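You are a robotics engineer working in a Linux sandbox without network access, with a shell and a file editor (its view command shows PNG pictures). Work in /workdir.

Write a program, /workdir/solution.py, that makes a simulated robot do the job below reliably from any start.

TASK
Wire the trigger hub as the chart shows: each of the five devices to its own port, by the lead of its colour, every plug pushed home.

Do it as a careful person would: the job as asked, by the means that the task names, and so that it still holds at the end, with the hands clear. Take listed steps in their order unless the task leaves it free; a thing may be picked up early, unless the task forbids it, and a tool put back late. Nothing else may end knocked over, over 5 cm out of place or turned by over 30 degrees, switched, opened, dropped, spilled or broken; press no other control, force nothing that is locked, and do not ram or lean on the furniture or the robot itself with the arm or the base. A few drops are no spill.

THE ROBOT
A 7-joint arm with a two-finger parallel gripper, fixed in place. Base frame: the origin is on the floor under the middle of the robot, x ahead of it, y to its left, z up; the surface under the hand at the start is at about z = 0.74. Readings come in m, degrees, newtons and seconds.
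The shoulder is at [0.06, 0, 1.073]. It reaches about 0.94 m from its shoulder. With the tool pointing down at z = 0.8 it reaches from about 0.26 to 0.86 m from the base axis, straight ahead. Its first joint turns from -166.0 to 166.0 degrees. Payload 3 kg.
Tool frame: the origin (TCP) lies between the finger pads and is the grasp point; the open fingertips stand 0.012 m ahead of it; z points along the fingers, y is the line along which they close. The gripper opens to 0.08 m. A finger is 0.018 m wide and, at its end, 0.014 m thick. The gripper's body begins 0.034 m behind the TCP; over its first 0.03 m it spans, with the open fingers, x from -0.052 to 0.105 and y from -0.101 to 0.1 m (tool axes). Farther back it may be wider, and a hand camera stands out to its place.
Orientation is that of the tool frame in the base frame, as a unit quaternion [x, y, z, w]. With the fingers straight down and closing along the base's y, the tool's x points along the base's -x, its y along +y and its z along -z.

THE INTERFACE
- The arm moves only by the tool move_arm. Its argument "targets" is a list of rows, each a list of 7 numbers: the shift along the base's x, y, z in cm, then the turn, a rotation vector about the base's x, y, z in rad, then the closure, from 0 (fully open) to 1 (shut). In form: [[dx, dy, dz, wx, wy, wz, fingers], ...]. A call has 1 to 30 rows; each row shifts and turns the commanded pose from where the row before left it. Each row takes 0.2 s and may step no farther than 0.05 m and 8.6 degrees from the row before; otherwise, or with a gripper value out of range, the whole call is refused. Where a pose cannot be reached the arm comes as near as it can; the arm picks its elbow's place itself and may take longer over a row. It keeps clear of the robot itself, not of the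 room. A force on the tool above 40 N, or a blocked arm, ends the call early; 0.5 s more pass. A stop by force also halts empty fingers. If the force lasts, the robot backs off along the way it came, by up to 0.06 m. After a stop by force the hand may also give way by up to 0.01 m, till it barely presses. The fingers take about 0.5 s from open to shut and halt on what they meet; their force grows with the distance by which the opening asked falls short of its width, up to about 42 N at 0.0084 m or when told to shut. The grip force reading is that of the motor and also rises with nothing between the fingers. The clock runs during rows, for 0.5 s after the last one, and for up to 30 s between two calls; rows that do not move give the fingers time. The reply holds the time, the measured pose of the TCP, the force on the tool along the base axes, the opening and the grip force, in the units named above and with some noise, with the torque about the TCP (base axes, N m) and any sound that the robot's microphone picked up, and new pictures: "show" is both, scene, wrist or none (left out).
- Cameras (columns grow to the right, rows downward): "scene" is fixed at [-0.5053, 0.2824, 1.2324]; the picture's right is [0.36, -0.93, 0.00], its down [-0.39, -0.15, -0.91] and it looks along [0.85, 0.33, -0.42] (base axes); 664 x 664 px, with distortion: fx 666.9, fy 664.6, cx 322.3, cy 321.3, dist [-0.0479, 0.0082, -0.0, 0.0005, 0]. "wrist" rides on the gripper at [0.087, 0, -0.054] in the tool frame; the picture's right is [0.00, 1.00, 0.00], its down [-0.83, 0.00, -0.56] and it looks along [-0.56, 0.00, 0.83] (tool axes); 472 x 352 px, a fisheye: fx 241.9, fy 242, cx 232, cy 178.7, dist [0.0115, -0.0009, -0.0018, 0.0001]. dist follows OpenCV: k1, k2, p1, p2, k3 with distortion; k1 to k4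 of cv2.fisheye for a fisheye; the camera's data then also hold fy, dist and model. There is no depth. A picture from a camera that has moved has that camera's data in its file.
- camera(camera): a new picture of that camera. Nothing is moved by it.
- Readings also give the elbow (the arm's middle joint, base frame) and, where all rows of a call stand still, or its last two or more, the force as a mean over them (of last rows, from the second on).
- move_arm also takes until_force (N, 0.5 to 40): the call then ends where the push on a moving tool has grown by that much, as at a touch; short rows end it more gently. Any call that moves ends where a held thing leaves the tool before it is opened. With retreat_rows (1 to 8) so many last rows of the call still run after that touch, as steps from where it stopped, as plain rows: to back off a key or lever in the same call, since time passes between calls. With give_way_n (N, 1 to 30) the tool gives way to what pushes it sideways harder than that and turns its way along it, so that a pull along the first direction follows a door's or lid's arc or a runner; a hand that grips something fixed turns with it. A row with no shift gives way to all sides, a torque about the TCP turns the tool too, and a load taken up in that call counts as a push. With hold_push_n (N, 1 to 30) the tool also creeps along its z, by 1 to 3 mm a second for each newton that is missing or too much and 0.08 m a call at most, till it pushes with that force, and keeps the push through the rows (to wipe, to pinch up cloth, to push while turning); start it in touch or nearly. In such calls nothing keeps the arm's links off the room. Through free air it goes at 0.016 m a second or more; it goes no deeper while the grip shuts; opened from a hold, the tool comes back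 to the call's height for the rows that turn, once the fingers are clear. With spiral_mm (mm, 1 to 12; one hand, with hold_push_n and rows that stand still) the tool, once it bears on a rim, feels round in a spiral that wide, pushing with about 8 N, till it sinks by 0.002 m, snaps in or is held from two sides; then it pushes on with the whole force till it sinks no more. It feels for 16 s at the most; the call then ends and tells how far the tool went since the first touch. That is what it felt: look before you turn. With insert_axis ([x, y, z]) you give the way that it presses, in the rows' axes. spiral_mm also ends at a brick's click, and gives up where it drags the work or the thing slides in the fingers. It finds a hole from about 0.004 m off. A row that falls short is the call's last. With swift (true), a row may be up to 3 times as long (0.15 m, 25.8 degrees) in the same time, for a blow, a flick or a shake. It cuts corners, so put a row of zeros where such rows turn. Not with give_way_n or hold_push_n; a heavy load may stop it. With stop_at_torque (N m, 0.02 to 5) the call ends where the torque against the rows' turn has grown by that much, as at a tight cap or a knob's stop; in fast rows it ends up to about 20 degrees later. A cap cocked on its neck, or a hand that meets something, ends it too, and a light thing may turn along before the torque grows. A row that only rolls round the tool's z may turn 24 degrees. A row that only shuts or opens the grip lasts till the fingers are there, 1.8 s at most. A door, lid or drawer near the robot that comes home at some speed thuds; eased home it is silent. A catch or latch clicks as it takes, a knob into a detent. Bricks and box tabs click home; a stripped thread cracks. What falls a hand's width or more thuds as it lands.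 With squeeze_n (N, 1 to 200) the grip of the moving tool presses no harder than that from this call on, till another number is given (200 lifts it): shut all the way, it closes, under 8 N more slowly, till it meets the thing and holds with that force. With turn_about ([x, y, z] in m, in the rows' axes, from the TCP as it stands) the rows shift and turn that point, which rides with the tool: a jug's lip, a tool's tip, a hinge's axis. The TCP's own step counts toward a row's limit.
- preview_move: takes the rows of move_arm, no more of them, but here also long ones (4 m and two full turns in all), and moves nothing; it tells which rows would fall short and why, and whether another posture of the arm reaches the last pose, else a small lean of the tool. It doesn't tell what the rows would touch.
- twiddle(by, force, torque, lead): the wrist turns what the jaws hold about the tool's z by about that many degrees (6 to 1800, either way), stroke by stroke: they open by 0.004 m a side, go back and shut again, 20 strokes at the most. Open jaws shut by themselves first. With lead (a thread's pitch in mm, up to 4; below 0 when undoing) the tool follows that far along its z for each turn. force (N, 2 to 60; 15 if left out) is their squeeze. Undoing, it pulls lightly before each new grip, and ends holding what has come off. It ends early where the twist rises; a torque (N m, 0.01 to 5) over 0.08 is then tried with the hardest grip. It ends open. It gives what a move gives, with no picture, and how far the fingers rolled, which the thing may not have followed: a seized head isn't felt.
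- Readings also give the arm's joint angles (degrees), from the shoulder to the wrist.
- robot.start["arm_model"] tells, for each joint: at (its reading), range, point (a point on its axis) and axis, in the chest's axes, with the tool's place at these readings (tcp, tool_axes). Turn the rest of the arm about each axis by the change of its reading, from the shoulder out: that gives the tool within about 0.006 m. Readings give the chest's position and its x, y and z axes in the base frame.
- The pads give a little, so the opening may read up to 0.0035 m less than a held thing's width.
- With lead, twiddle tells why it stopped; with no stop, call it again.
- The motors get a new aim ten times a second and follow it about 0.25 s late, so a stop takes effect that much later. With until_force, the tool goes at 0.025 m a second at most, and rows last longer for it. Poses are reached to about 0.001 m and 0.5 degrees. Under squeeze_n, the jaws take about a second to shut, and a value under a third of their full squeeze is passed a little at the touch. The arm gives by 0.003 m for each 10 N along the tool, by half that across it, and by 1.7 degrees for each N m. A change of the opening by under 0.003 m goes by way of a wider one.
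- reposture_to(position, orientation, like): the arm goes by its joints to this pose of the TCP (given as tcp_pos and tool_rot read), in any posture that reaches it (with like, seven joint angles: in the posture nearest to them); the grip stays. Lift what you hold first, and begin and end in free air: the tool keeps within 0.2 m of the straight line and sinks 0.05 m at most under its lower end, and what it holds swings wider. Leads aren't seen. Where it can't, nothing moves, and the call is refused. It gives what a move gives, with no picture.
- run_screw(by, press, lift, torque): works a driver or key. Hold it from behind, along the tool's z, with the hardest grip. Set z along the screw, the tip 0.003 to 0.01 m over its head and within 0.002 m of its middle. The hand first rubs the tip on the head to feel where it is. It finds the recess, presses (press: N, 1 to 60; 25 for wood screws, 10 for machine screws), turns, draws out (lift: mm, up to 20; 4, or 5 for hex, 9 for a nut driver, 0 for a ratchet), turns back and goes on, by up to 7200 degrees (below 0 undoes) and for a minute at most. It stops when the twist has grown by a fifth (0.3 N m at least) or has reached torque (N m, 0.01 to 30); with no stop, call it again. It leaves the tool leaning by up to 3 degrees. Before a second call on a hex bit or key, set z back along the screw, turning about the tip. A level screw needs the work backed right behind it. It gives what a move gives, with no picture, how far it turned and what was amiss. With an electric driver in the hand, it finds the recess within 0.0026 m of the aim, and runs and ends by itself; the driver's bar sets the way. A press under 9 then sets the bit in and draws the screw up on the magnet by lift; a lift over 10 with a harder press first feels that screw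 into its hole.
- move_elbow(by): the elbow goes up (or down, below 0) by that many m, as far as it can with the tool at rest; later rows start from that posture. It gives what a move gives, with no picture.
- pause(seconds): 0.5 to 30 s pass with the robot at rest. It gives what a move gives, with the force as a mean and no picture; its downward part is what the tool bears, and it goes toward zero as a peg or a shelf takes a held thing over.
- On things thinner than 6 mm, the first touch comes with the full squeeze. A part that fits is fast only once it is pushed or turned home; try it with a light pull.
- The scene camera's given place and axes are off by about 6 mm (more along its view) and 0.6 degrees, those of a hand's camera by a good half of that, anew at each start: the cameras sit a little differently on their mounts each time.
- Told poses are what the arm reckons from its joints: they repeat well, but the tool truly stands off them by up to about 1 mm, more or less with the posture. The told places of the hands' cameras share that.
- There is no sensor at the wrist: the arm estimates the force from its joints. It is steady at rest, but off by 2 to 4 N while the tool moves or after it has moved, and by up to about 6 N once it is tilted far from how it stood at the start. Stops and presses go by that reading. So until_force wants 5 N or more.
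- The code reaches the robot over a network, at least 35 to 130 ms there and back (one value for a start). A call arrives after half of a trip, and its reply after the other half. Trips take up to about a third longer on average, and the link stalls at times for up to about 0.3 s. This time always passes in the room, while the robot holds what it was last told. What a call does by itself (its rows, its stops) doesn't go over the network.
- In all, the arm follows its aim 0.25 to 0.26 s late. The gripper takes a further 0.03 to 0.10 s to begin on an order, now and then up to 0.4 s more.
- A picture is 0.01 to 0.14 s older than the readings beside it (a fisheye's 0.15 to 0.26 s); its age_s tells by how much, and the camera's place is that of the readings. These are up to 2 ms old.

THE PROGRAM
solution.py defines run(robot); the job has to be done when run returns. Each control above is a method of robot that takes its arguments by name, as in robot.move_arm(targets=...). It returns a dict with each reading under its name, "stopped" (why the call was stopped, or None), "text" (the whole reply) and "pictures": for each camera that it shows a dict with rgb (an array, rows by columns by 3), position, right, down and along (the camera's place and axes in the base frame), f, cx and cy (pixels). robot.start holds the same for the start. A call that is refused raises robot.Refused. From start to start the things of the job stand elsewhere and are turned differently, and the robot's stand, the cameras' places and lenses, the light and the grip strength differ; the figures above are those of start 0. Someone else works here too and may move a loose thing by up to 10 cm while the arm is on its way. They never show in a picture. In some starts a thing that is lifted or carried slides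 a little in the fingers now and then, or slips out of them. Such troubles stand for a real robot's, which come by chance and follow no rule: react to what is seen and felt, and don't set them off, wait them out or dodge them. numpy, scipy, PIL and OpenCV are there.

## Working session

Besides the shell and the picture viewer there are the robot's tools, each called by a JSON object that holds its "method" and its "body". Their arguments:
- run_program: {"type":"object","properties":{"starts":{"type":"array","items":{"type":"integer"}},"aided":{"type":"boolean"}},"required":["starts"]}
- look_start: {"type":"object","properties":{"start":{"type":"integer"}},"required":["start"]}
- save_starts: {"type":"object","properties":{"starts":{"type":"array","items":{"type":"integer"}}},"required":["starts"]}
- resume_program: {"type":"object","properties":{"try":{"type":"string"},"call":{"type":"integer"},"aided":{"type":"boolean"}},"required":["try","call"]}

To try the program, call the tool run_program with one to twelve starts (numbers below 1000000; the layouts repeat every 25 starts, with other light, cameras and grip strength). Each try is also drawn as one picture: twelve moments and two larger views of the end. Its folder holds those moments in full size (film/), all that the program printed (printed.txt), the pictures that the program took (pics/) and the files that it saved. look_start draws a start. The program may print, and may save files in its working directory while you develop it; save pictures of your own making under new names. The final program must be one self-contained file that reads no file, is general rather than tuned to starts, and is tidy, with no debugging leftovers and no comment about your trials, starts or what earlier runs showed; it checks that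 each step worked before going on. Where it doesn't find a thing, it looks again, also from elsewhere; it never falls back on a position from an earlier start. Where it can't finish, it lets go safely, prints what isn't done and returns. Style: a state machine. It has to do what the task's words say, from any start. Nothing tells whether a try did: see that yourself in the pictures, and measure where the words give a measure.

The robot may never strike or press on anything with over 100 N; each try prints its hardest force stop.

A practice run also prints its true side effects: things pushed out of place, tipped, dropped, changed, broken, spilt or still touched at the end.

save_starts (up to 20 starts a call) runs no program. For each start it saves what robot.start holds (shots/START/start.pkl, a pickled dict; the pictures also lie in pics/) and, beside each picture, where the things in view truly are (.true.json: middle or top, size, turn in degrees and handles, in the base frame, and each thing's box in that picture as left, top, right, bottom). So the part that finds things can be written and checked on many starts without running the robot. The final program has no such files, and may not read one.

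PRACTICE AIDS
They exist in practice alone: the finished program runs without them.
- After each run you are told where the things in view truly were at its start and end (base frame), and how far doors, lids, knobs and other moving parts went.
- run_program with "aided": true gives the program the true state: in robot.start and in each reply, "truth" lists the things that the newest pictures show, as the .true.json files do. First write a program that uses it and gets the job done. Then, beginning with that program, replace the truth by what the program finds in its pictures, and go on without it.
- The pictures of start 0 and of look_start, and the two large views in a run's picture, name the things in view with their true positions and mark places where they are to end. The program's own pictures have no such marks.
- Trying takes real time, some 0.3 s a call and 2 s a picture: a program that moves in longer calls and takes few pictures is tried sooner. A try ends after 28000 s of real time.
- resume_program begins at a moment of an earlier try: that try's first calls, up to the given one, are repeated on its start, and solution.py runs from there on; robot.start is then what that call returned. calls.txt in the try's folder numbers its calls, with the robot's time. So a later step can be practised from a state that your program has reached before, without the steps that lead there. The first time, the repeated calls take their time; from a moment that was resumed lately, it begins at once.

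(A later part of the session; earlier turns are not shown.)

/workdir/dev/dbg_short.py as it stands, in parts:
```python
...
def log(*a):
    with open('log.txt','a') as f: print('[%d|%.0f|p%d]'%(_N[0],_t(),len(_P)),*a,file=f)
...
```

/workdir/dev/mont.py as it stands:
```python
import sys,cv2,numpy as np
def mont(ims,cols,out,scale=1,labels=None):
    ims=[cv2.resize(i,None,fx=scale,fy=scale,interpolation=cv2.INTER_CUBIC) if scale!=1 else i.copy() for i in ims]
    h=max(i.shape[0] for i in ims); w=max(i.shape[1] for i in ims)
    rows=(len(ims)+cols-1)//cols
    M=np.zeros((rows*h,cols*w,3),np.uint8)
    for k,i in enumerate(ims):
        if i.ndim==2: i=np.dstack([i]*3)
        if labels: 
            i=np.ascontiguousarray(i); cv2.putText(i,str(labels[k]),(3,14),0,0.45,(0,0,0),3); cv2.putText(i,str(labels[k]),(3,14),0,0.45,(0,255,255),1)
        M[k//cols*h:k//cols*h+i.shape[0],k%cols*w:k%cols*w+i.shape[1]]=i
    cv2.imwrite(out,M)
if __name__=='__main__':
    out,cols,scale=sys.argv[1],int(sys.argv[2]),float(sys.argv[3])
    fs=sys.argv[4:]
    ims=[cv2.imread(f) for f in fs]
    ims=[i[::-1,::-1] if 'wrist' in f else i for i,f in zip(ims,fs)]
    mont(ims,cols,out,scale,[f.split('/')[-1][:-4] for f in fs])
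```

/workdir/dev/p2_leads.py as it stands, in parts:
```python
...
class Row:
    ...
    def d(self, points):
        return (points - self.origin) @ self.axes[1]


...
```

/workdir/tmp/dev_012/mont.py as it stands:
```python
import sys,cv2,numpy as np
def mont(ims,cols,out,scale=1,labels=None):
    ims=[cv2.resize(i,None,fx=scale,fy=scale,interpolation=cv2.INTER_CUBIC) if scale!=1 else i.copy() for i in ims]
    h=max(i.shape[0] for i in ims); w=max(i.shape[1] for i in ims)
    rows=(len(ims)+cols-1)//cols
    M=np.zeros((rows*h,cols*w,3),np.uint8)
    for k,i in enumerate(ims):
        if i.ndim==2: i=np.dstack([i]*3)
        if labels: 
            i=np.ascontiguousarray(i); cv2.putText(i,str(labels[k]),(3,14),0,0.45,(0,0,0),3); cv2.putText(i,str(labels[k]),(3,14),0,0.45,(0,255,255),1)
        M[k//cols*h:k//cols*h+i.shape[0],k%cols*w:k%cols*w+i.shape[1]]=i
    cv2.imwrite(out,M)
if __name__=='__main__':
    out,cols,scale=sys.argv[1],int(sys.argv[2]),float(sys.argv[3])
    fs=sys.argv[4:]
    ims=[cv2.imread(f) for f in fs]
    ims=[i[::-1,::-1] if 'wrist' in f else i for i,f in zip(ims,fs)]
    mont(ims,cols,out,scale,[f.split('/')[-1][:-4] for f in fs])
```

```bash
cd /workdir/dev && cat p3_arm.py p4_plan.py; cat pics.py lg.sh
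```

```text
# --------------------------------------------------------------------- the arm
SHOULDER = np.array([0.06, 0.0, 1.073])
WRIST = (0.207, 0.088)              # the wrist's middle lies so far behind the TCP, and so far off the tool's axis
STRETCH = 0.717                     # the farthest that it gets from the shoulder
MAX_OPENING = 0.08
FULL_SQUEEZE = 200                  # lifts the limit on the grip's force
LIGHT_SQUEEZE = 12                  # enough to feel a thing's width, too little to jam a cord that gets under a finger
HOVER = 0.145                       # with its TCP this high over the table the hand clears every device
HAND = np.vstack([box_corners((-0.022, 0.022), (-0.102, 0.102), (-0.034, -0.10)),      # body
                  box_corners([-0.054], (-0.04, 0.04), (-0.04, -0.09)),                # housing on its front
                  box_corners([0.102], (-0.018, 0.018), (-0.044, -0.07))])             # camera
OVER_THE_MAST = [(55, -55, 65, 130, 45, 80, 100), (55, -55, 65, 50, 45, 80, 100),       # joint angles: off it, up,
                 (45, -25, 0, 50, 0, 75, 0), (45, -10, 0, 130, 0, 60, 0)]               # over it, down in front

Pose = collections.namedtuple("Pose", "place yaw lean")


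class Setback(Exception):
    """A step did not work out; the state machine recovers and looks again."""


def tool_axes(yaw, lean):
    """Fingers down, the camera behind them as seen along `yaw`, the hand leaning back by `lean`."""
    return Rotation.from_euler("ZY", [yaw, -lean]).as_matrix() @ np.diag([-1.0, 1.0, -1.0])


def bearing(place):
    return np.arctan2(place[1] - SHOULDER[1], place[0] - SHOULDER[0])


def wrist_turn(place, yaw):
    """How far the last joint stands from the middle of its range."""
    return wrap(yaw - bearing(place) - np.pi / 4)


def wrist_yaw(place, yaw):
    """The yaw, unwrapped so that it runs over the range of the last joint."""
    return bearing(place) + np.pi / 4 + wrist_turn(place, yaw)


def in_reach(pose):
    """Whether a pose is neither too far off for the arm nor too near its base."""
    along = tool_axes(pose.yaw, pose.lean)[:, 2]
    wrist = pose.place - WRIST[0] * along - SHOULDER
    stretch = np.hypot(wrist @ along, np.linalg.norm(np.cross(wrist, along)) - WRIST[1])
    return stretch < STRETCH and np.hypot(*wrist[:2]) > 0.265 and abs(wrist_turn(pose.place, pose.yaw)) < 2.55


def touch_height(lean):
    """The TCP's height over the table when the fingertips touch it."""
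    return 0.0126 * np.cos(lean) + 0.009 * abs(np.sin(lean))


def at_height(place, height):
    return np.array([place[0], place[1], TABLE_Z + height])


def off_base(place):
    """The nearest place that leaves the arm room to rise."""
    outward = (place - SHOULDER) * [1, 1, 0]
    return place + outward * max(0.34 / np.linalg.norm(outward) - 1, 0)


class Arm:
    def __init__(self, robot):
        self.robot = robot
        self.reading = robot.start
        self.opening = MAX_OPENING
        self.mount = np.zeros(6)
        self.snapped = False

    @property
    def place(self):
        return np.array(self.reading["tcp_pos"], float)

    @property
    def axes(self):
        return Rotation.from_quat(self.reading["tool_rot"]).as_matrix()

    @property
    def angles(self):
        """The hand's yaw, lean and sideways roll."""
        yaw, pitch, roll = Rotation.from_matrix(self.axes @ np.diag([-1.0, 1.0, -1.0])).as_euler("ZYX")
        return np.array([wrist_yaw(self.place, yaw), -pitch, roll])

    @property
    def pose(self):
        return Pose(self.place, *self.angles[:2])

    @property
    def height(self):
        return self.place[2] - TABLE_Z

    @property
    def width(self):
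        return self.reading["grip_width"]

    def row(self, shift=(0, 0, 0), turn=(0, 0, 0)):
        return [float(v) for v in (*np.multiply(shift, 100), *turn, 1 - self.opening / MAX_OPENING)]

    def send(self, rows, **options):
        """Run the rows; tells whether they ran to their end."""
        for first in range(0, len(rows), 30):
            self.reading = self.robot.move_arm(targets=rows[first:first + 30], **options)
            lines = self.reading["text"].splitlines()
            self.snapped |= any(line.startswith("heard") and "snap" in line for line in lines)
            if self.reading["stopped"] or "out of reach" in self.reading["text"]:
                return False
        return True

    def route(self, poses, step, turn_step=0.13):
        """For each pose, the rows that lead on to it."""
        place, angles, legs = self.place, self.angles, []
        for goal, yaw, lean in poses:
            goal_angles = np.array([wrist_yaw(goal, yaw), lean, 0.0])
            count = int(max(np.linalg.norm(goal - place) / step, np.linalg.norm(goal_angles - angles) / turn_step)) + 1
            turns = Rotation.from_euler("ZYX", np.linspace(angles, goal_angles, count + 1) * [1, -1, 1])
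            legs.append([self.row((goal - place) / count, turn) for turn in (turns[1:] * turns[:-1].inv()).as_rotvec()])
            place, angles = goal, goal_angles
        return legs

    def drive(self, rows, goal):
        self.send(rows)
        if self.reading["stopped"]:
            raise Setback("the arm was stopped: " + self.reading["stopped"])
        if np.linalg.norm(goal.place - self.place) > 0.008:
            raise Setback("the arm fell short of its goal")

    def follow(self, poses, step=0.045):
        self.drive(sum(self.route(poses, step), []), poses[-1])

    def travel(self, pose, opening):
        """Go to a pose by way of the height at which nothing is in the way; the fingers are set up there."""
        poses = [self.pose._replace(place=at_height(self.place, max(self.height, 0.035)))]
        poses += [end._replace(place=at_height(off_base(end.place), max(end.place[2] - TABLE_Z, HOVER)))
                  for end in (self.pose, pose)]
        rise = sum(self.route(poses[:2], 0.045), [])
        self.opening = opening
        self.drive(rise + sum(self.route(poses + [pose], 0.045)[2:], []), pose)

    def by_joints(self, place, axes, like):
        self.reading = self.robot.reposture_to(position=place.tolist(), like=[float(angle) for angle in like],
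                                               orientation=Rotation.from_matrix(axes).as_quat().tolist())

    def reposture(self, pose):
        """Go to a pose in free air by the joints, with the elbow over the line from the shoulder to the hand."""
        azimuth = np.degrees(bearing(pose.place))
        like = [azimuth, 10, 0, 115, 0, 65, azimuth - np.degrees(wrist_yaw(pose.place, pose.yaw))]
        self.by_joints(pose.place, tool_axes(pose.yaw, pose.lean), like)

    def tool_at(self, joints):
        """The tool's place and axes at these joint angles."""
        model = self.robot.start["arm_model"]
        place, axes = np.array(model["tcp"]), np.array(model["tool_axes"]).T
        for point, axis, angle in reversed(list(zip(model["point"], model["axis"], joints - np.array(model["at"])))):
            turn = Rotation.from_rotvec(np.radians(angle) * np.array(axis)).as_matrix()
            place, axes = turn @ (place - point) + point, turn @ axes
        return place + self.reading["chest position"], axes

    def swing_to(self, pose):
        """Go to a pose in free air by the joints; a forearm that is caught behind the robot's mast is freed first."""
        try:
            self.reposture(pose)
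        except self.robot.Refused:
            if bearing(self.place) < np.radians(100):
                raise
            self.shift(np.array([-0.04, 0.025, 0.0]), 0.01)
            route = [self.reading["joint angles"], *OVER_THE_MAST]
            for first, last in zip(route, route[1:]):
                for joints in np.linspace(first, last, 4)[1:]:
                    self.by_joints(*self.tool_at(joints), joints)
            self.reposture(pose)

    def straighten(self):
        """Take up the usual posture again if the elbow has strayed."""
        if abs(self.reading["joint angles"][2]) > 25:
            self.reposture(self.pose)

    def withdraw(self, pose):
        """Rise and go to a pose in free air, also from a posture in which the wrist can turn no farther."""
        for place in (at_height(off_base(self.place), max(self.height, HOVER)), pose.place):
            self.shift(place - self.place, 0.03)
            if self.height < HOVER - 0.02:
                return
        self.reposture(pose)

    def settle(self, pose, within=0.0004):
        """Go to a nearby pose, and take out what is left of the error."""
        for _ in range(4):
            distance = np.linalg.norm(pose.place - self.place)
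            angle = Rotation.from_matrix(tool_axes(pose.yaw, pose.lean) @ self.axes.T).magnitude()
            if distance < within and angle < 0.007:
                return
            self.follow([pose], 0.02)
        if distance > 0.002 or angle > 0.03:
            raise Setback("the arm did not reach its pose")

    def shift(self, vector, step, **options):
        count = int(np.linalg.norm(vector) / step) + 1
        return self.send([self.row(np.asarray(vector) / count)] * count, **options)

    def grip(self, opening, squeeze=FULL_SQUEEZE):
        self.opening = opening
        self.send([self.row()] * 2, squeeze_n=squeeze)

    def look(self):
        """A hand-camera picture, taken with the arm at rest."""
        self.send([self.row()], show="wrist")
        return View(self.reading["pictures"]["wrist"], self.mount, self.reading)


# -------------------------------------------------------------------- planning
LEAN = np.radians(25)               # leaning back so, the hand keeps off the devices while it works at their feet
ROOM = 0.125                        # this far from the row the hand may turn freely
PLAY = 0.008                        # by this much the fingers open wider than what they take
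LANES = (0.345, 0.305, 0.265, 0.225, 0.155)      # where the leads wait, out of the way of the wired ones
# A plug is held so far behind its front, and with such a lean; the later grips reach farther.
GRIPS = ((0.021, LEAN), (0.025, np.radians(28)), (0.027, np.radians(30)))

Move = collections.namedtuple("Move", "cost kind plug offset pose goal")


def hand_is_clear(row, pose):
    """Whether the hand keeps off the devices, off the plugs in their ports, and over the mapped part of the table."""
    corners = pose.place + HAND @ tool_axes(pose.yaw, pose.lean).T
    off_row = row.d(corners) > np.where(corners[:, 2] > TABLE_Z + 0.043, 0.008, 0.048)
    return (off_row & (row.s(corners) > MAP_S[0])).all()


def crowding(layout, colour, place, yaw, half_width):
    """How many square mm of other leads, and of other plugs, lie in a strip that the fingers need."""
    along, across = np.meshgrid(np.arange(-0.0105, 0.011, CELL), np.arange(-half_width, half_width, CELL))
    points = place + along[..., None] * heading(yaw) + across[..., None] * leftward(yaw)
    plugs = sum(thick for other, thick in layout.thick.items() if other != colour)
    return layout.sample(layout.others(colour), points).sum(), layout.sample(plugs, points).sum()


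def finger_span(width):
    """Half the width of the strip that the open fingers cover round a thing."""
    return (width + PLAY) / 2 + 0.015


def carry_moves(layout, plug, goal, goal_yaw):
    """The ways to take a plug, or its cord, and lay the plug down at the goal."""
    cord = layout.cord(plug)
    holds = [(abs(offset) * 20, offset, plug.place - offset * heading(plug.yaw), plug.yaw, plug_width(plug.colour))
             for offset in (0.0, -0.007, 0.007)]
    own = cv2.dilate(layout.mask(plug.colour), disc(1))
    for index in 3 + np.flatnonzero(layout.sample(own, cord[3:-2]) > 0.5):
        offset, way = BODY / 2 + index * CORD_STEP, cord[index - 2] - cord[index + 2]
        holds.append((0.8 + 10 * offset, offset, cord[index], np.arctan2(way[1], way[0]), CORD + 0.004))
    moves = []
    for cost, offset, place, yaw, width in holds:
        leads, plugs = crowding(layout, plug.colour, place, yaw, finger_span(width))
        on_cord = offset > BODY / 2
        between, _ = crowding(layout, plug.colour, place, yaw, (width + PLAY) / 2)
        if plugs > 5 or (on_cord and leads > 5):
            continue
        height = touch_height(0) + (0.003 if leads > 5 else 0.0015)      # so that the tips do not rub as they shut
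        for flip in (0, np.pi):
            pose = Pose(at_height(place, height), yaw + flip, 0.0)
            end = Pose(at_height(goal - offset * heading(goal_yaw), height + 0.001), goal_yaw + flip, 0.0)
            turns = [wrist_turn(p.place, p.yaw) for p in (pose, end)]
            possible = all(in_reach(p) and hand_is_clear(layout.row, p) for p in (pose, end))
            if possible and abs(turns[1] - turns[0]) < np.pi:
                total = cost + min(leads, 100) / 300 + between / 25 + max(np.abs(turns)) / 50
                moves.append(Move(total, "cord" if on_cord else "plug", plug, offset, pose, end))
    return moves


def sweep_moves(layout, plug):
    """The ways to set the shut fingers down between the row and a lead, and push the lead out from the row."""
    row, cord = layout.row, layout.cord(plug)
    body = plug.world(box_corners(np.linspace(-BODY / 2, BODY / 2 + TIP[plug.colour], 6),
                                  np.array([-0.5, 0.5]) * plug_width(plug.colour), [0]))
    overhang = 0.0075 if plug.colour in FLAT else 0.003      # of the leaning fingers, at the plug's height
    own = np.vstack([body + overhang * heading(row.yaw), cord + CORD / 2 * heading(row.yaw)])
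    spots = [(1.0, 0.0, plug.place)]
    spots += [(1.5 + 10 * i * CORD_STEP, BODY / 2 + i * CORD_STEP, cord[i]) for i in range(2, len(cord))]
    moves = []
    for cost, offset, spot in spots:
        s = row.s(spot)
        if row.d(spot) > ROOM - 0.005:
            continue
        nearest = row.d(own[np.abs(row.s(own) - s) < 0.018]).min()
        for d in np.arange(nearest - 0.006, 0.0215, -0.002):
            if crowding(layout, plug.colour, row.at(s, d - 0.005), row.yaw, 0.016)[0] < 3:
                pose, end = (Pose(row.at(s, v, touch_height(LEAN) + 0.0012), row.yaw, LEAN) for v in (d, ROOM + 0.01))
                if in_reach(pose) and hand_is_clear(row, end):
                    moves.append(Move(cost + 20 * (nearest - d - 0.006), "sweep", plug, offset, pose, end))
                    break
    return moves


def wiring_grip(layout, plug, back, lean, margin=0.0):
    """The pose in which to take a plug for its port, `back` behind its front; None if the hand has no room."""
    place = at_height(plug.place + (BODY / 2 - back) * heading(plug.yaw), touch_height(lean) + 0.0005)
    pose = Pose(place, plug.yaw, lean)
    leads, _ = crowding(layout, plug.colour, place, plug.yaw, finger_span(plug_width(plug.colour)) + margin)
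    return pose if leads < 8 and hand_is_clear(layout.row, pose) and in_reach(pose) else None


def grip_for(port, yaw):
    """The first of the grips in which the arm can push a plug home in this port."""
    for back, lean in GRIPS:
        place = port.place - (back - 0.004) * heading(yaw) + (touch_height(lean) - PLUG_HEIGHT / 2) * UP
        if in_reach(Pose(place, yaw, lean)):
            break
    return back, lean


def clear_spot(layout, plug, anchor, anchored):
    """A place and yaw where a plug can be taken for its port, while its other end stays at the anchor."""
    row = layout.row
    room = cv2.distanceTransform(1 - layout.others(plug.colour), cv2.DIST_L2, 5) * CELL
    spots = row.at(*np.meshgrid(np.arange(-0.38, 0.37, 0.01), np.arange(0.14, 0.33, 0.01))).reshape(-1, 3)
    ways = spots - at_height(anchor, 0)
    slack = LEAD_SPAN - (0.02 if anchored else 0.0) - np.linalg.norm(ways, axis=1)
    if anchored:
        ways += 0.07 * heading(row.yaw)
    yaws = np.arctan2(ways[:, 1], ways[:, 0])
    distance = np.linalg.norm(spots - plug.place, axis=1)
    turn = np.abs([wrist_turn(spot, yaw) for spot, yaw in zip(spots, yaws)])
    cost = (distance + (distance < 0.025) + 2 * np.abs(slack) + anchored * (slack < 0)
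            + 20 * np.maximum(0.042 - layout.sample(room, spots), 0) + np.maximum(turn - 2.0, 0))
    return spots[cost.argmin()], yaws[cost.argmin()]
# usage: pics.py run cols scale idx...   (idx = p-number of the log)
import sys,glob,cv2
from mont import mont
def files(run): return sorted(glob.glob(f'/workdir/runs/{run}/pics/*_wrist.png'),key=lambda f:int(f.split('/')[-1].split('_')[0]))
if __name__=='__main__':
    fs=files(sys.argv[1]); idx=[]
    for a in sys.argv[4:]:
        idx+=list(range(int(a.split('-')[0]),int(a.split('-')[-1])+1))
    mont([cv2.imread(fs[i])[::-1,::-1] for i in idx],int(sys.argv[2]),'/workdir/tmp/m.png',float(sys.argv[3]),['p%d %s'%(i,fs[i].split('/')[-1][:-10]) for i in idx])
#!/bin/bash
# lg.sh run [from-line]
cut -c1-${W:-230} /workdir/runs/$1/log.txt | sed -e 's/stopped in row \([0-9]*\): the force on the tool changed.*/STOP \1/' -e 's/ q \[.*//' | tail -n +${2:-1}
```

```bash
cd /workdir/dev && ls /workdir/runs/037_start7194 | grep -v map_ | head -80; grep -n "seat\|inspect\|mount\|regrip\|insert \|RAISED" /workdir/runs/037_start7194/log.txt | cut -c1-260 | head -120
```

```text
calls.txt
film
film.png
fit_0216.pkl
fit_0231.pkl
fit_0233.pkl
fit_0245.pkl
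fit_0260.pkl
fit_0285.pkl
fit_0300.pkl
fit_0302.pkl
fit_0304.pkl
fit_0317.pkl
fit_0330.pkl
fit_0332.pkl
fit_0334.pkl
fit_0345.pkl
fit_0360.pkl
fit_0373.pkl
fit_0388.pkl
fit_0390.pkl
fit_0392.pkl
fit_0405.pkl
fit_0416.pkl
fit_0418.pkl
fit_0420.pkl
fit_0432.pkl
fit_0447.pkl
fit_0458.pkl
fit_0473.pkl
fit_0475.pkl
fit_0477.pkl
fit_0491.pkl
fit_0506.pkl
fit_0508.pkl
fit_0510.pkl
fit_0524.pkl
fit_0539.pkl
fit_0541.pkl
fit_0543.pkl
fit_0554.pkl
fit_0565.pkl
fit_0567.pkl
fit_0569.pkl
fit_0571.pkl
fit_0573.pkl
fit_0575.pkl
fit_0577.pkl
fit_0579.pkl
fit_0581.pkl
fit_0583.pkl
fit_0585.pkl
fit_0587.pkl
fit_0589.pkl
fit_0595.pkl
fit_0597.pkl
fit_0608.pkl
fit_0619.pkl
fit_0621.pkl
fit_0623.pkl
fit_0637.pkl
fit_0652.pkl
fit_0654.pkl
fit_0656.pkl
fit_0668.pkl
fit_0683.pkl
fit_0685.pkl
fit_0687.pkl
fit_0689.pkl
fit_0691.pkl
fit_0693.pkl
fit_0695.pkl
fit_0697.pkl
fit_0699.pkl
fit_0701.pkl
fit_0703.pkl
log.txt
pics
printed.txt
solution.py
1:[32|54|p16] mount [-0.8 -3.1 14.7] [-0.1  -0.04  0.27] [0.1344374  0.73090576 0.74      ] 90.07792942781515 [('g', '(-0.084,0.000)', np.float64(0.7715), 7), ('p', '(-0.042,0.000)', np.float64(0.7715), 7), ('y', '(0.000,0.000)', np.float64(0.7715), 8), ('b', 
82:[222|405|p57] insert the yellow port of the device snap True gap 0.7 -> release
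84:[231|425|p60]    seat m=1.00 [-1.8  0.   0. ]
85:[233|428|p61]    seat m=0.15 [18.7  0.2  0. ]
86:[233|428|p61] inspect [('the yellow port of the hub', False, 0.0), ('the yellow port of the device', True, 0.0)]
95:[251|458|p64] insert the yellow port of the hub snap True gap 1.0 -> release
96:[260|474|p67]    seat m=1.00 [-1.4  0.4  0. ]
97:[260|474|p67] inspect [('the yellow port of the hub', True, 0.0)]
111:[291|529|p73] insert the blue port of the hub snap True gap -1.0 -> release
112:[300|546|p76]    seat m=1.00 [-1.6  0.1  0. ]
113:[302|549|p77]    seat m=1.00 [-1.1 -0.   0. ]
114:[304|551|p78]    seat m=0.96 [-1.1  0.1 -0. ]
115:[304|551|p78] inspect [('the yellow port of the hub', True, 0.0), ('the blue port of the hub', True, 0.0), ('the yellow port of the device', True, 0.0)]
124:[321|581|p81] insert the blue port of the device snap True gap 0.8 -> release
126:[330|598|p84]    seat m=1.00 [-1.9 -0.3 -0. ]
127:[332|603|p85]    seat m=1.00 [-1.4  0.1  0. ]
128:[334|607|p86]    seat m=0.96 [-1.7 -0.3 -0. ]
129:[334|607|p86] inspect [('the yellow port of the hub', True, 0.0), ('the yellow port of the device', True, 0.0), ('the blue port of the device', True, 0.0)]
138:[351|638|p89] insert the purple port of the device snap True gap 1.2 -> release
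139:[360|655|p92]    seat m=0.93 [-1.3 -0.6  0. ]
140:[360|655|p92] inspect [('the purple port of the device', True, 0.0)]
149:[379|688|p95] insert the purple port of the hub snap True gap 0.5 -> release
151:[388|706|p98]    seat m=1.00 [-1.8  0.   0. ]
152:[390|709|p99]    seat m=0.93 [-2.1 -1.3 -0. ]
153:[392|713|p100]    seat m=1.00 [-1.4  1.2  0. ]
154:[392|713|p100] inspect [('the purple port of the hub', True, np.float64(0.0021)), ('the yellow port of the hub', True, 0.0), ('the yellow port of the device', True, 0.0)]
155:[392|713|p100] choose -> regrip False q [63.5, 43.5, 16.1, 84.3, 15.2, 60.7, -112.8]
161:[403|733|p100] insert the purple port of the hub snap False gap 103.0 -> aim
165:[407|742|p101] insert the purple port of the hub snap True gap -3.0 -> release
166:[416|761|p104]    seat m=1.00 [-1.8  0.5  0. ]
167:[418|764|p105]    seat m=0.96 [-2.2 -0.6 -0. ]
168:[420|766|p106]    seat m=1.00 [-1.2  0.2  0. ]
169:[420|766|p106] inspect [('the purple port of the hub', True, np.float64(0.0022)), ('the yellow port of the hub', True, 0.0), ('the yellow port of the device', True, 0.0)]
170:[420|766|p106] choose -> regrip False q [74.3, 42.6, 2.1, 83.6, 25.8, 62.9, -117.7]
176:[430|786|p106] insert the purple port of the hub snap False gap 102.5 -> aim
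180:[438|798|p107] insert the purple port of the hub snap True gap -0.1 -> release
182:[447|818|p110]    seat m=1.00 [-2.  -0.9 -0. ]
183:[447|818|p110] inspect [('the purple port of the hub', True, 0.0)]
192:[464|851|p113] insert the red port of the hub snap True gap -0.6 -> release
193:[473|867|p116]    seat m=1.00 [-1.7 -0.2 -0. ]
194:[475|870|p117]    seat m=1.00 [-1.5  0.2  0. ]
195:[477|873|p118]    seat m=1.00 [-0.9  0.8  0. ]
196:[477|873|p118] inspect [('the yellow port of the hub', True, 0.0), ('the red port of the hub', True, 0.0), ('the yellow port of the device', True, 0.0)]
205:[497|904|p121] insert the red port of the device snap True gap 1.0 -> release
207:[506|922|p124]    seat m=1.00 [-2.  -0.4 -0. ]
208:[508|925|p125]    seat m=1.00 [-1.2  0.5  0. ]
209:[510|928|p126]    seat m=1.00 [-0.9  0.7  0. ]
210:[510|928|p126] inspect [('the yellow port of the hub', True, 0.0), ('the red port of the device', True, 0.0), ('the yellow port of the device', True, 0.0)]
219:[530|962|p129] insert the green port of the device snap True gap -0.5 -> release
220:[539|979|p132]    seat m=1.00 [-0.6 -2.3  0. ]
222:[541|987|p133]    seat m=1.00 [-1.8 -0.7 -0. ]
224:[543|990|p134]    seat m=1.00 [-1.1 -0.7 -0. ]
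225:[543|990|p134] inspect [('the yellow port of the hub', True, 0.0), ('the yellow port of the device', True, 0.0), ('the green port of the device', True, 0.0)]
235:[556|1015|p137] insert the green port of the hub snap True gap 0.3 -> release
237:[565|1034|p140]    seat m=1.00 [-1.9  0.3  0. ]
238:[567|1036|p141]    seat m=1.00 [-1.   0.3  0. ]
239:[569|1039|p142]    seat m=1.00 [-1.5  0.1  0. ]
240:[569|1039|p142] inspect [('the green port of the hub', True, 0.0), ('the yellow port of the hub', True, 0.0), ('the yellow port of the device', True, 0.0)]
243:[571|1046|p143]    seat m=1.00 [-1.2 -0.1 -0. ]
245:[573|1049|p144]    seat m=1.00 [-0.8 -0.6  0. ]
246:[575|1056|p145]    seat m=1.00 [-1.9 -0.   0. ]
247:[577|1058|p146]    seat m=1.00 [-1.1  0.2  0. ]
248:[579|1062|p147]    seat m=1.00 [-2.  -0.8 -0. ]
249:[581|1065|p148]    seat m=1.00 [-1.2  0.8  0. ]
250:[583|1067|p149]    seat m=0.96 [-1.4  0.  -0. ]
251:[585|1070|p150]    seat m=1.00 [-1.1  0.4  0. ]
252:[587|1072|p151]    seat m=1.00 [-0.7  0.4  0. ]
253:[589|1075|p152]    seat m=1.00 [-2.2 -0.2 -0. ]
254:[589|1075|p152] inspect [('the green port of the hub', True, 0.0), ('the purple port of the hub', True, np.float64(0.002)), ('the yellow port of the hub', True, 0.0), ('the blue port of the hub', True, 0.0), ('the red port of the hub', True, 0.0), ('the re
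255:[595|1089|p155]    seat m=1.00 [-1.6  0.   0. ]
256:[597|1094|p156]    seat m=1.00 [-1.1  1.1  0. ]
257:[597|1094|p156] inspect [('the yellow port of the hub', True, 0.0), ('the yellow port of the device', True, 0.0)]
258:[597|1094|p156] choose -> regrip False q [67.3, 43.0, 11.3, 84.1, 19.0, 61.3, -114.3]
264:[606|1113|p156] insert the purple port of the hub snap False gap 103.4 -> aim
268:[610|1122|p157] insert the purple port of the hub snap True gap -3.6 -> release
270:[619|1140|p160]    seat m=1.00 [-1.7  0.3  0. ]
271:[621|1143|p161]    seat m=0.96 [-1.9  0.4  0. ]
272:[623|1146|p162]    seat m=1.00 [-1.5  0.2  0. ]
273:[623|1146|p162] inspect [('the purple port of the hub', True, 0.0), ('the yellow port of the hub', True, 0.0), ('the yellow port of the device', True, 0.0)]
274:[623|1146|p162] choose -> regrip False q [63.8, 43.4, 15.8, 84.4, 15.1, 60.5, -112.3]
280:[635|1167|p162] insert the blue port of the device snap False gap 107.5 -> aim
284:[643|1180|p163] insert the blue port of the device snap True gap -0.0 -> release
286:[652|1199|p166]    seat m=1.00 [-2.1 -0.1  0. ]
287:[654|1202|p167]    seat m=1.00 [-1.2  0.6  0. ]
288:[656|1206|p168]    seat m=0.96 [-1.7 -0.  -0. ]
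289:[656|1206|p168] inspect [('the yellow port of the hub', True, 0.0), ('the yellow port of the device', True, np.float64(0.0021)), ('the blue port of the device', True, 0.0)]
290:[656|1206|p168] choose -> regrip False q [79.2, 43.1, 26.1, 91.0, 10.5, 45.8, -89.0]
296:[666|1225|p168] insert the yellow port of the device snap False gap 106.7 -> aim
300:[674|1238|p169] insert the yellow port of the device snap True gap 0.2 -> release
301:[683|1256|p172]    seat m=1.00 [-1.7  0.   0. ]
302:[683|1256|p172] inspect [('the yellow port of the device', True, 0.0)]
305:[685|1264|p173]    seat m=1.00 [-1.1  0.1 -0. ]
307:[687|1266|p174]    seat m=1.00 [-0.9 -0.9  0. ]
308:[689|1274|p175]    seat m=1.00 [-1.5  0.   0. ]
309:[691|1278|p176]    seat m=1.00 [-1.   2.2  0. ]
310:[693|1280|p177]    seat m=1.00 [-1.5  0.4  0. ]
311:[695|1283|p178]    seat m=1.00 [-1.5  0.9  0. ]
312:[697|1285|p179]    seat m=0.96 [-1.5  0.2  0. ]
313:[699|1288|p180]    seat m=1.00 [-1.   0.6  0. ]
314:[701|1290|p181]    seat m=1.00 [-0.8  0.4  0. ]
315:[703|1293|p182]    seat m=0.96 [-1.7  0.1 -0. ]
316:[703|1293|p182] inspect [('the green port of the hub', True, 0.0), ('the purple port of the hub', True, 0.0), ('the yellow port of the hub', True, 0.0), ('the blue port of the hub', True, 0.0), ('the red port of the hub', True, 0.0), ('the red port of the 
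```

```bash
cd /workdir/dev && ls /workdir/runs/037_start7194 | grep map_ | tr '\n' ' '; python3 - <<'E'
import glob,cv2
from mont import mont
fs=sorted(glob.glob('/workdir/runs/037_start7194/map_*.png'))
fs=[f for f in fs if 225<int(f[-8:-4])<440][:9]
mont([cv2.imread(f) for f in fs],3,'/workdir/tmp/m.png',1.0,[f[-8:-4] for f in fs])
E
sed -n 150,182p /workdir/runs/037_start7194/log.txt | cut -c1-250
```

```text
map_0036.png map_0042.png map_0058.png map_0073.png map_0087.png map_0103.png map_0117.png map_0131.png map_0147.png map_0161.png map_0175.png map_0189.png map_0203.png map_0233.png map_0260.png map_0274.png map_0304.png map_0334.png map_0360.png map_0392.png map_0420.png map_0447.png map_0477.png map_0510.png map_0543.png map_0569.png map_0597.png map_0623.png map_0656.png map_0683.png [386|701|p97]    straighten [76.4, 13.6, 25.4, 112.3, -2.6, 72.0, 13.0] -> [97.5, 12.4, 3.0, 112.3, 2.4, 72.0, 9.2] 2.1s [-0.001  0.     0.   ]
[388|706|p98]    seat m=1.00 [-1.8  0.   0. ]
[390|709|p99]    seat m=0.93 [-2.1 -1.3 -0. ]
[392|713|p100]    seat m=1.00 [-1.4  1.2  0. ]
[392|713|p100] inspect [('the purple port of the hub', True, np.float64(0.0021)), ('the yellow port of the hub', True, 0.0), ('the yellow port of the device', True, 0.0)]
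[392|713|p100] choose -> regrip False q [63.5, 43.5, 16.1, 84.3, 15.2, 60.7, -112.8]
[397|722|p100]    send {'until_force': 10} (-0.043,0.029) h=0.0394 F [1.8 4.9 1.5] w 0.025 []
[398|724|p100]    send {'squeeze_n': 12} (-0.042,0.029) h=0.0395 F [2.  4.7 1.4] w 0.0165 []
[400|727|p100]    send {'until_force': 18} (-0.042,0.029) h=0.0395 F [0.8 4.6 1.6] w 0.016 ["stopped in row 7: the force on the tool changed by as much as was asked; the commanded pose now lies on the row's line, as far along as the tool got"]
[401|729|p100]    send {'until_force': 20.40109235460617} (-0.042,0.029) h=0.0398 F [0.9 3.3 0.2] w 0.016 ["stopped in row 8: the force on the tool changed by as much as was asked; the commanded pose now lies on the row's line, as far along as the to
[402|731|p100]    send {} (-0.042,0.049) h=0.0397 F [ 1.1  1.6 -0.4] w 0.016 ['heard: pop']
[403|733|p100] insert the purple port of the hub snap False gap 103.0 -> aim
[405|735|p101]    fit ['HELD'] purple m=0.63 d [ 2.3  0.1 -2. ] -0.1 0.1 err [-0.3  0.5 -2.2] yaw 0 pitch -32.4 tilt 63 ft [0.77, 0.803] | prior err [-2.6  0.4 -0.2] yaw 0 pitch -32.5 tilt 63 ft [0.77, 0.803]
[405|735|p101]    fit ['SLID'] purple m=0.85 d [ 5.3  0.2 -2.4] -0.0 -1.6 err [ 2.7  0.7 -2.5] yaw 0 pitch -34.1 tilt 63 ft [0.77, 0.803] | prior 
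[407|742|p101]    send {'until_force': 18} (-0.043,0.030) h=0.0401 F [ 1.1  3.2 -1.9] w 0.016 ['heard: snap', "stopped in row 17: the force on the tool changed by as much as was asked; the commanded pose now lies on the row's line, as far along as th
[407|742|p101] insert the purple port of the hub snap True gap -3.0 -> release
[416|761|p104]    seat m=1.00 [-1.8  0.5  0. ]
[418|764|p105]    seat m=0.96 [-2.2 -0.6 -0. ]
[420|766|p106]    seat m=1.00 [-1.2  0.2  0. ]
[420|766|p106] inspect [('the purple port of the hub', True, np.float64(0.0022)), ('the yellow port of the hub', True, 0.0), ('the yellow port of the device', True, 0.0)]
[420|766|p106] choose -> regrip False q [74.3, 42.6, 2.1, 83.6, 25.8, 62.9, -117.7]
[424|774|p106]    send {'until_force': 10} (-0.042,0.029) h=0.0401 F [1.6 2.6 0.4] w 0.025 []
[425|776|p106]    send {'squeeze_n': 12} (-0.042,0.029) h=0.0400 F [ 1.7  1.9 -1.6] w 0.0165 []
[427|779|p106]    send {'until_force': 18} (-0.042,0.029) h=0.0402 F [ 0.8  1.2 -0.1] w 0.016 ["stopped in row 7: the force on the tool changed by as much as was asked; the commanded pose now lies on the row's line, as far along as the tool got"]
[428|782|p106]    send {'until_force': 23.80108920970817} (-0.042,0.029) h=0.0402 F [ 1.   2.  -0.1] w 0.016 ["stopped in row 9: the force on the tool changed by as much as was asked; the commanded pose now lies on the row's line, as far along as the
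[429|784|p106]    send {} (-0.042,0.048) h=0.0397 F [0.4 1.6 0.8] w 0.016 ['heard: pop']
[430|786|p106] insert the purple port of the hub snap False gap 102.5 -> aim
[432|788|p107]    fit ['HELD'] purple m=0.70 d [ 2.7  0.  -1.6] -0.1 0.1 err [-0.2  0.7 -2.2] yaw -0 pitch -32.8 tilt 62 ft [0.77, 0.803] | prior err [-2.9  0.7 -0.6] yaw 0 pitch -32.9 tilt 62 ft [0.77, 0.803]
[432|788|p107]    fit ['SLID'] purple m=0.82 d [ 6.2  0.2 -2.3] -0.1 -3.3 err [ 3.5  0.9 -2.7] yaw -0 pitch -36.2 tilt 62 ft [0.77, 0.803] | prior 
[438|798|p107]    send {'until_force': 18} (-0.042,0.030) h=0.0402 F [ 0.4  1.9 -1.5] w 0.016 ['heard: snap', "stopped in row 17: the force on the tool changed by as much as was asked; the commanded pose now lies on the row's line, as far along as th
[438|798|p107] insert the purple port of the hub snap True gap -0.1 -> release
[445|814|p109]    straighten [128.1, 14.2, -29.6, 112.1, 9.7, 72.6, 3.9] -> [98.0, 12.5, 2.4, 112.2, 2.5, 72.1, 9.5] 2.4s [ 0. -0. -0.]
[447|818|p110]    seat m=1.00 [-2.  -0.9 -0. ]
```

View /workdir/tmp/m.png

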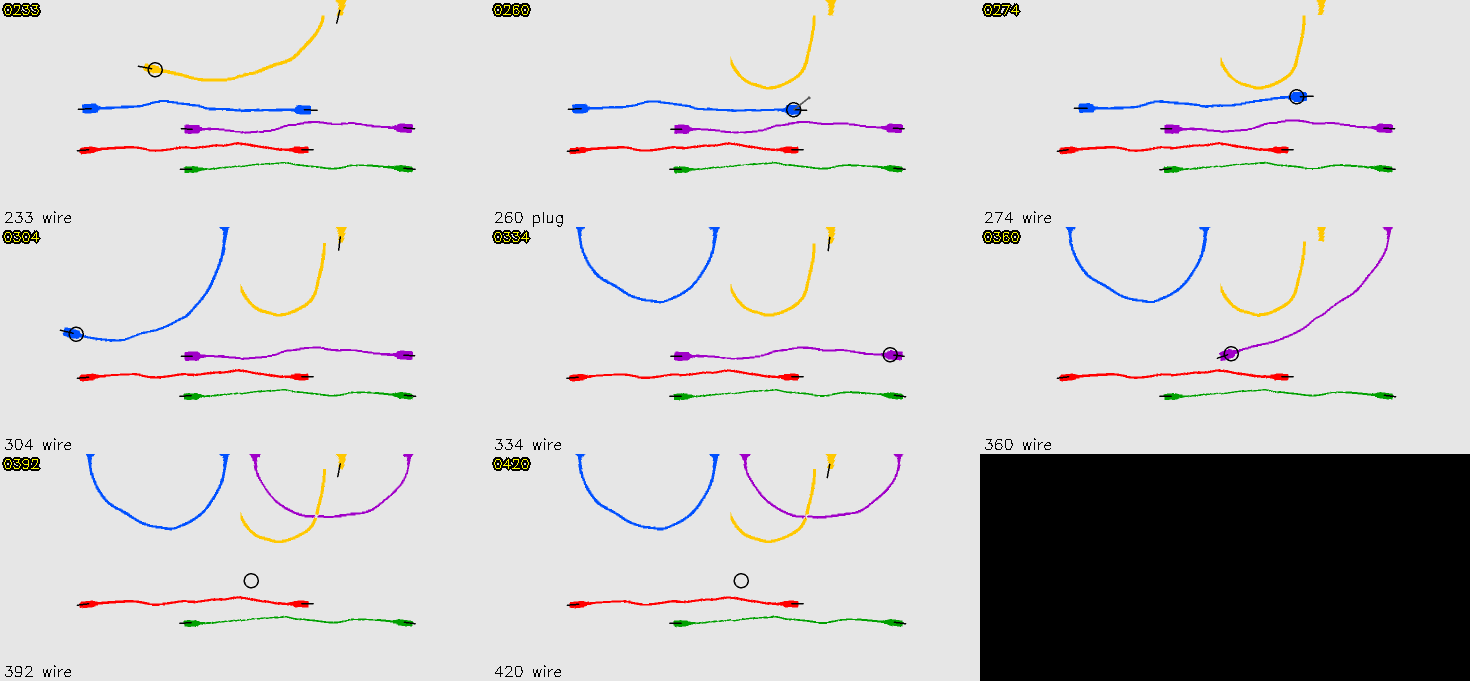

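```bash
cd /workdir/dev && python3 - <<'E'
import glob,re,numpy as np
rows=[]
for f in sorted(glob.glob('/workdir/runs/0[23]*/log.txt')):
    t=open(f).read()
    m=re.search(r'mount \[([^\]]*)\]',t)
    g=[-float(x.split()[0]) for mm,x in re.findall(r'seat m=([\d.]+) \[\s*([^\]]*)\]',t) if float(mm)>0.85]
    if m and len(g)>=10:
        rows.append((float(m.group(1).split()[2]),f.split('/')[3],len(g),np.min(g),np.median(g),np.max(g)))
for r in sorted(rows): print('%6.1f %-18s n=%d min %.1f med %.1f max %.1f'%r)
E
```

```text
  -8.6 022_start28        n=20 min -2.4 med -1.4 max 0.7
  -8.0 022_start186       n=32 min -2.6 med -2.0 max 0.4
  -6.4 026_start307       n=29 min -4.5 med -0.3 max 5.3
  -3.4 027_start327       n=33 min -2.5 med 0.2 max 1.0
  -3.1 025_start81        n=40 min -1.7 med -0.8 max 0.2
  -2.7 025_start83        n=37 min -1.7 med -0.4 max 0.2
  -2.2 022_start207       n=25 min -1.3 med -0.6 max -0.0
  -2.2 025_start207       n=24 min -1.2 med -0.6 max 0.0
  -1.7 022_start59        n=25 min -1.6 med -0.5 max 0.7
  -1.6 026_start310       n=43 min -3.6 med -1.1 max 3.8
  -1.5 025_start75        n=35 min -1.5 med -0.4 max 0.5
  -1.2 022_start79        n=29 min -3.0 med -1.0 max -0.5
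  -0.6 022_start253       n=20 min -2.1 med -0.8 max 0.2
  -0.3 027_start334       n=32 min -2.5 med -0.9 max 2.8
   0.1 025_start129       n=45 min -2.8 med -0.9 max -0.2
   0.3 022_start257       n=33 min -1.8 med -1.1 max -0.3
   0.7 022_start60        n=31 min -1.6 med -0.9 max -0.4
   0.8 033_start433       n=39 min -1.2 med -0.1 max 0.6
   1.0 022_start56        n=38 min -1.7 med -0.7 max -0.2
   1.0 025_start80        n=25 min -1.5 med -0.8 max 0.3
   1.3 022_start51        n=25 min -1.5 med -0.3 max 0.5
   1.5 026_start301       n=24 min -3.1 med -0.2 max 0.9
   1.6 026_start303       n=34 min -2.3 med -1.2 max 0.4
   1.8 027_start325       n=29 min -3.2 med -0.8 max 0.2
   2.4 027_start330       n=43 min -2.1 med 0.6 max 5.5
   2.4 033_start427       n=32 min -1.2 med -0.8 max -0.2
   2.4 035_start427       n=35 min -1.3 med -0.4 max 0.1
   2.8 029_start404       n=29 min -1.1 med -0.7 max -0.3
   2.8 033_start404       n=27 min -1.4 med -0.7 max 0.1
   2.8 035_start404       n=27 min -1.4 med -0.7 max 0.3
   3.0 035_start455       n=22 min -2.0 med 0.1 max 0.4
   4.7 025_start58        n=38 min -5.2 med -0.9 max -0.4
   4.8 022_start58        n=33 min -1.5 med -0.5 max 0.4
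   5.0 025_start76        n=28 min -2.0 med -1.1 max -0.8
   6.7 033_start431       n=26 min -2.3 med -1.3 max 0.1
   6.9 035_start431       n=25 min -1.8 med -1.1 max -0.1
   7.6 022_start52        n=25 min -1.2 med -0.2 max 0.6
  14.7 037_start7194      n=57 min 0.6 med 1.5 max 2.2
```

```bash
cd /workdir/runs && cat ../dev/fault.py | head -60; for r in 026_start310 027_start334 026_start307 027_start330; do echo == $r; grep -n -B12 -A6 -E "seat m=(1.00|0.9.|0.8[6-9]) \[-(2\.[5-9]|[3-9]\.)" $r/log.txt | grep -E "seat|FAULT|insert|inspect|choose|heard" | cut -c1-200 | head -24; done
```

```text
# ======================= fault injection (development only) =======================
_C=collections.Counter()
_tip=Job.tip_pose
_OFF={1:(0.007,0),7:(0,-0.006)}
def _tip2(self,gap,height=None):
    p=_tip(self,gap,height)
    if height is None and gap<0.01 and (_C['aim'] in _OFF):
        a,b=_OFF[_C['aim']]
        p=p._replace(place=p.place+a*leftward(self.row.yaw)+b*UP)
    return p
Job.tip_pose=_tip2
_aim=Job.aim
@functools.wraps(_aim)
def _aim2(self):
    _C['aim']+=1
    if _C['aim'] in _OFF: log('FAULT aim offset',_OFF[_C['aim']])
    return _aim(self)
Job.aim=_aim2
_ins=Job.insert
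_DEAF=[False]
_s2=Arm.send
def _send3(self,rows,**o):
    r=_s2(self,rows,**o)
    if _DEAF[0]: self.snapped=False
    return r
Arm.send=_send3
@functools.wraps(_ins)
def _ins2(self):
    _C['ins']+=1
    n=_C['ins']
    if n==2:
        log('FAULT short insertion')
        self.arm.shift((self.gap()-0.0045)*heading(self.row.yaw),0.0012,until_force=18)
        return self.release
    _DEAF[0]=n in (4,10,11,12)
    if _DEAF[0]: log('FAULT deaf')
    try: return _ins(self)
    finally: _DEAF[0]=False
Job.insert=_ins2
_rel=Job.release
@functools.wraps(_rel)
def _rel2(self):
    r=_rel(self); _C['rel']+=1
    if _C['rel'] in (5,10): log('FAULT forget snap'); self.port.snapped=False
    return r
Job.release=_rel2
_carry=Job.carry
def _carry2(self,pose,height):
    _carry(self,pose,height)
    if height==CARRY_HEIGHT:
        _C['carry']+=1
        if _C['carry'] in (9,):
            log('FAULT drop')
            self.arm.grip(0.03); self.arm.grip(0.0)
Job.carry=_carry2
== 026_start310
97-[259|465|p66]    seat m=1.00 [3.6 0.  0. ]
98-[259|465|p66] inspect [('the yellow port of the hub', True, 0.0), ('the yellow port of the device', True, 0.0)]
99-[259|465|p66] choose -> pick ('wire', 'blue', '0.000', '(-0.119,0.225)', '-89', None, '-2.00') q [-22.6, 31.2, -3.8, 101.9, 27.7, 61.6, -133.0]
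106-[272|494|p69]    send {'until_force': 18} (0.042,0.020) h=0.0400 F [ 0.   0.5 -1. ] w 0.0161 ['heard: snap', "stopped in row 21: the force on the tool changed by as much as was asked; the commande
107-[272|494|p69] insert the blue port of the hub snap True gap -1.3 -> release
108-[281|509|p72]    seat m=1.00 [1.5 0.2 0. ]
109:[283|512|p73]    seat m=0.96 [-3.8 -0.6 -0. ]
110-[285|514|p74]    seat m=1.00 [ 0.7 -0.2 -0. ]
111-[285|514|p74] inspect [('the yellow port of the hub', True, np.float64(0.0056)), ('the blue port of the hub', True, 0.0), ('the yellow port of the device', True, 0.0)]
112-[285|514|p74] choose -> press_home False q [-36.0, 29.2, 15.3, 107.5, 18.8, 55.4, -124.4]
115-[294|530|p74]    send {'until_force': 18} (0.000,0.026) h=0.0399 F [ 2.1 13.7  1.3] w 0.0115 ['heard: snap']
== 027_start334
258-[615|1106|p131]    send {'until_force': 18} (-0.246,0.021) h=0.0405 F [ 0.9  1.7 -1.4] w 0.0115 ['heard: snap', "stopped in row 18: the force on the tool changed by as much as was asked; the comma
259-[615|1106|p131] insert the green port of the device snap True gap -0.2 -> release
260-[618|1109|p131] FAULT forget snap
262-[624|1124|p134]    seat m=1.00 [ 1.  -0.2 -0. ]
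263-[626|1126|p135]    seat m=1.00 [ 0.6 -0.7 -0. ]
264:[628|1130|p136]    seat m=0.96 [-2.8 -0.8 -0. ]
265-[628|1130|p136] inspect [('the yellow port of the hub', True, np.float64(0.0054)), ('the yellow port of the device', True, 0.0), ('the green port of the device', True, 0.0)]
266-[628|1130|p136] choose -> regrip False q [-21.8, 28.2, 0.3, 107.2, 27.2, 57.6, -129.0]
269-[636|1145|p136]    send {'until_force': 18} (-0.001,0.026) h=0.0397 F [ 1.2  0.8 -0.7] w 0.0118 ['heard: snap', "stopped in row 11: the force on the tool changed by as much as was asked; the comma
270-[636|1145|p136] insert the yellow port of the hub snap True gap -1.0 -> release
== 026_start307
112-[327|560|p78]    seat m=1.00 [-0.5 -1.2 -0. ]
113-[327|560|p78] inspect [('the blue port of the hub', True, 0.0)]
114-[327|560|p78] choose -> pick ('wire', 'blue', '0.000', '(0.313,0.137)', '53', None, '-2.00') q [65.3, 42.1, 27.5, 92.4, 9.1, 51.0, -99.0]
121-[346|584|p81] FAULT short insertion
124:[356|604|p84]    seat m=1.00 [-5.3 -0.4 -0. ]
125-[356|604|p84] inspect [('the blue port of the device', True, np.float64(0.0053))]
126-[356|604|p84] choose -> press_home False q [82.7, 49.5, 33.3, 85.1, -0.2, 43.8, -75.7]
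129-[365|621|p84]    send {'until_force': 18} (0.290,0.027) h=0.0394 F [0.4 1.9 0.9] w 0.016 ['heard: snap', "stopped in row 11: the force on the tool changed by as much as was asked; the commanded po
130-[365|621|p84] insert the blue port of the device snap True gap -0.6 -> release
== 027_start330
141-[368|661|p87]    send {'until_force': 18} (-0.327,0.020) h=0.0410 F [ 0.6  1.7 -0.1] w 0.0163 ['heard: snap', "stopped in row 17: the force on the tool changed by as much as was asked; the command
142-[368|661|p87] insert the purple port of the device snap True gap -0.6 -> release
143-[371|665|p87] FAULT forget snap
144-[377|677|p90]    seat m=0.96 [ 0.9 -1.5  0. ]
146-[379|684|p91]    seat m=1.00 [-1.2 -1.8 -0. ]
148:[381|688|p92]    seat m=1.00 [-5.5 -2.4 -0. ]
149-[381|688|p92] inspect [('the yellow port of the hub', True, np.float64(0.0055)), ('the yellow port of the device', True, 0.0), ('the purple port of the device', True, 0.0)]
150-[381|688|p92] choose -> regrip False q [36.6, 60.1, 58.6, 87.8, -27.3, 59.7, -86.2]
153-[387|701|p92]    send {'until_force': 18} (-0.001,0.027) h=0.0391 F [ 1.2  2.4 -0.3] w 0.0119 ['heard: snap', "stopped in row 11: the force on the tool changed by as much as was asked; the command
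154-[387|701|p92] insert the yellow port of the hub snap True gap 0.4 -> release
```

```bash
cd /workdir/runs && for r in 027_start334 027_start330 027_start325 027_start327; do echo == $r; grep -n -E "FAULT|inspect|regrip" $r/log.txt | cut -c1-220 | head -12; done
```

```text
== 027_start334
96:[257|456|p62] FAULT aim offset (0.007, 0)
104:[275|495|p66] inspect [('the yellow port of the device', True, 0.0)]
112:[292|519|p69] FAULT short insertion
116:[302|540|p72] inspect [('the yellow port of the hub', True, 0.0)]
127:[329|588|p78] inspect [('the blue port of the hub', True, 0.0)]
135:[343|610|p81] FAULT deaf
146:[360|649|p85] inspect [('the blue port of the device', True, 0.0)]
156:[383|686|p88] FAULT forget snap
159:[389|700|p91] inspect [('the purple port of the device', True, 0.0)]
160:[389|700|p91] choose -> regrip False q [-8.2, 41.4, -29.4, 98.1, -5.1, 31.5, 65.0]
167:[399|719|p91] FAULT aim offset (0, -0.006)
175:[417|755|p95] inspect [('the purple port of the device', True, 0.0)]
== 027_start330
83:[241|438|p61] FAULT aim offset (0.007, 0)
91:[259|475|p65] inspect [('the yellow port of the device', True, 0.0)]
99:[275|498|p68] FAULT short insertion
102:[285|516|p71] inspect [('the yellow port of the hub', True, 0.0)]
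114:[311|564|p77] inspect [('the blue port of the hub', True, 0.0)]
122:[327|587|p80] FAULT deaf
133:[348|628|p84] inspect [('the blue port of the device', True, 0.0)]
143:[371|665|p87] FAULT forget snap
149:[381|688|p92] inspect [('the yellow port of the hub', True, np.float64(0.0055)), ('the yellow port of the device', True, 0.0), ('the purple port of the device', True, 0.0)]
150:[381|688|p92] choose -> regrip False q [36.6, 60.1, 58.6, 87.8, -27.3, 59.7, -86.2]
156:[396|719|p95] inspect [('the yellow port of the hub', True, 0.0)]
157:[396|719|p95] choose -> regrip False q [56.4, 44.6, 30.0, 88.6, 5.1, 56.0, -103.3]
== 027_start325
92:[268|466|p66] FAULT aim offset (0.007, 0)
99:[285|501|p70] inspect [('the yellow port of the device', True, 0.0)]
108:[302|528|p73] FAULT short insertion
111:[312|547|p76] inspect [('the yellow port of the hub', True, np.float64(0.007))]
112:[312|547|p76] choose -> regrip False q [43.3, 55.4, 37.3, 72.6, -7.5, 68.2, -107.3]
120:[327|573|p77] FAULT deaf
130:[348|614|p81] inspect [('the yellow port of the hub', True, 0.0)]
146:[391|687|p90] inspect [('the blue port of the hub', True, 0.0)]
156:[409|716|p93] FAULT forget snap
158:[415|729|p96] inspect [('the blue port of the device', True, 0.0)]
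159:[415|729|p96] choose -> regrip False q [75.8, 39.6, 19.6, 93.6, 16.9, 48.9, -99.5]
166:[426|749|p96] FAULT aim offset (0, -0.006)
== 027_start327
89:[246|431|p62] FAULT aim offset (0.007, 0)
98:[265|473|p64] FAULT short insertion
102:[275|493|p67] inspect [('the blue port of the hub', True, np.float64(0.007))]
103:[275|493|p67] choose -> regrip False q [-46.2, 33.7, 22.4, 102.0, 12.4, 58.1, -123.5]
109:[292|524|p70] inspect [('the blue port of the hub', True, 0.0)]
117:[308|547|p73] FAULT deaf
128:[329|590|p77] inspect [('the blue port of the device', True, 0.0)]
139:[355|636|p83] inspect [('the yellow port of the device', True, 0.0)]
149:[378|671|p86] FAULT forget snap
151:[384|683|p89] inspect [('the yellow port of the hub', True, 0.0)]
152:[384|683|p89] choose -> regrip False q [-42.1, 36.1, 14.7, 95.5, 14.7, 62.9, -127.6]
159:[396|705|p89] FAULT aim offset (0, -0.006)
```

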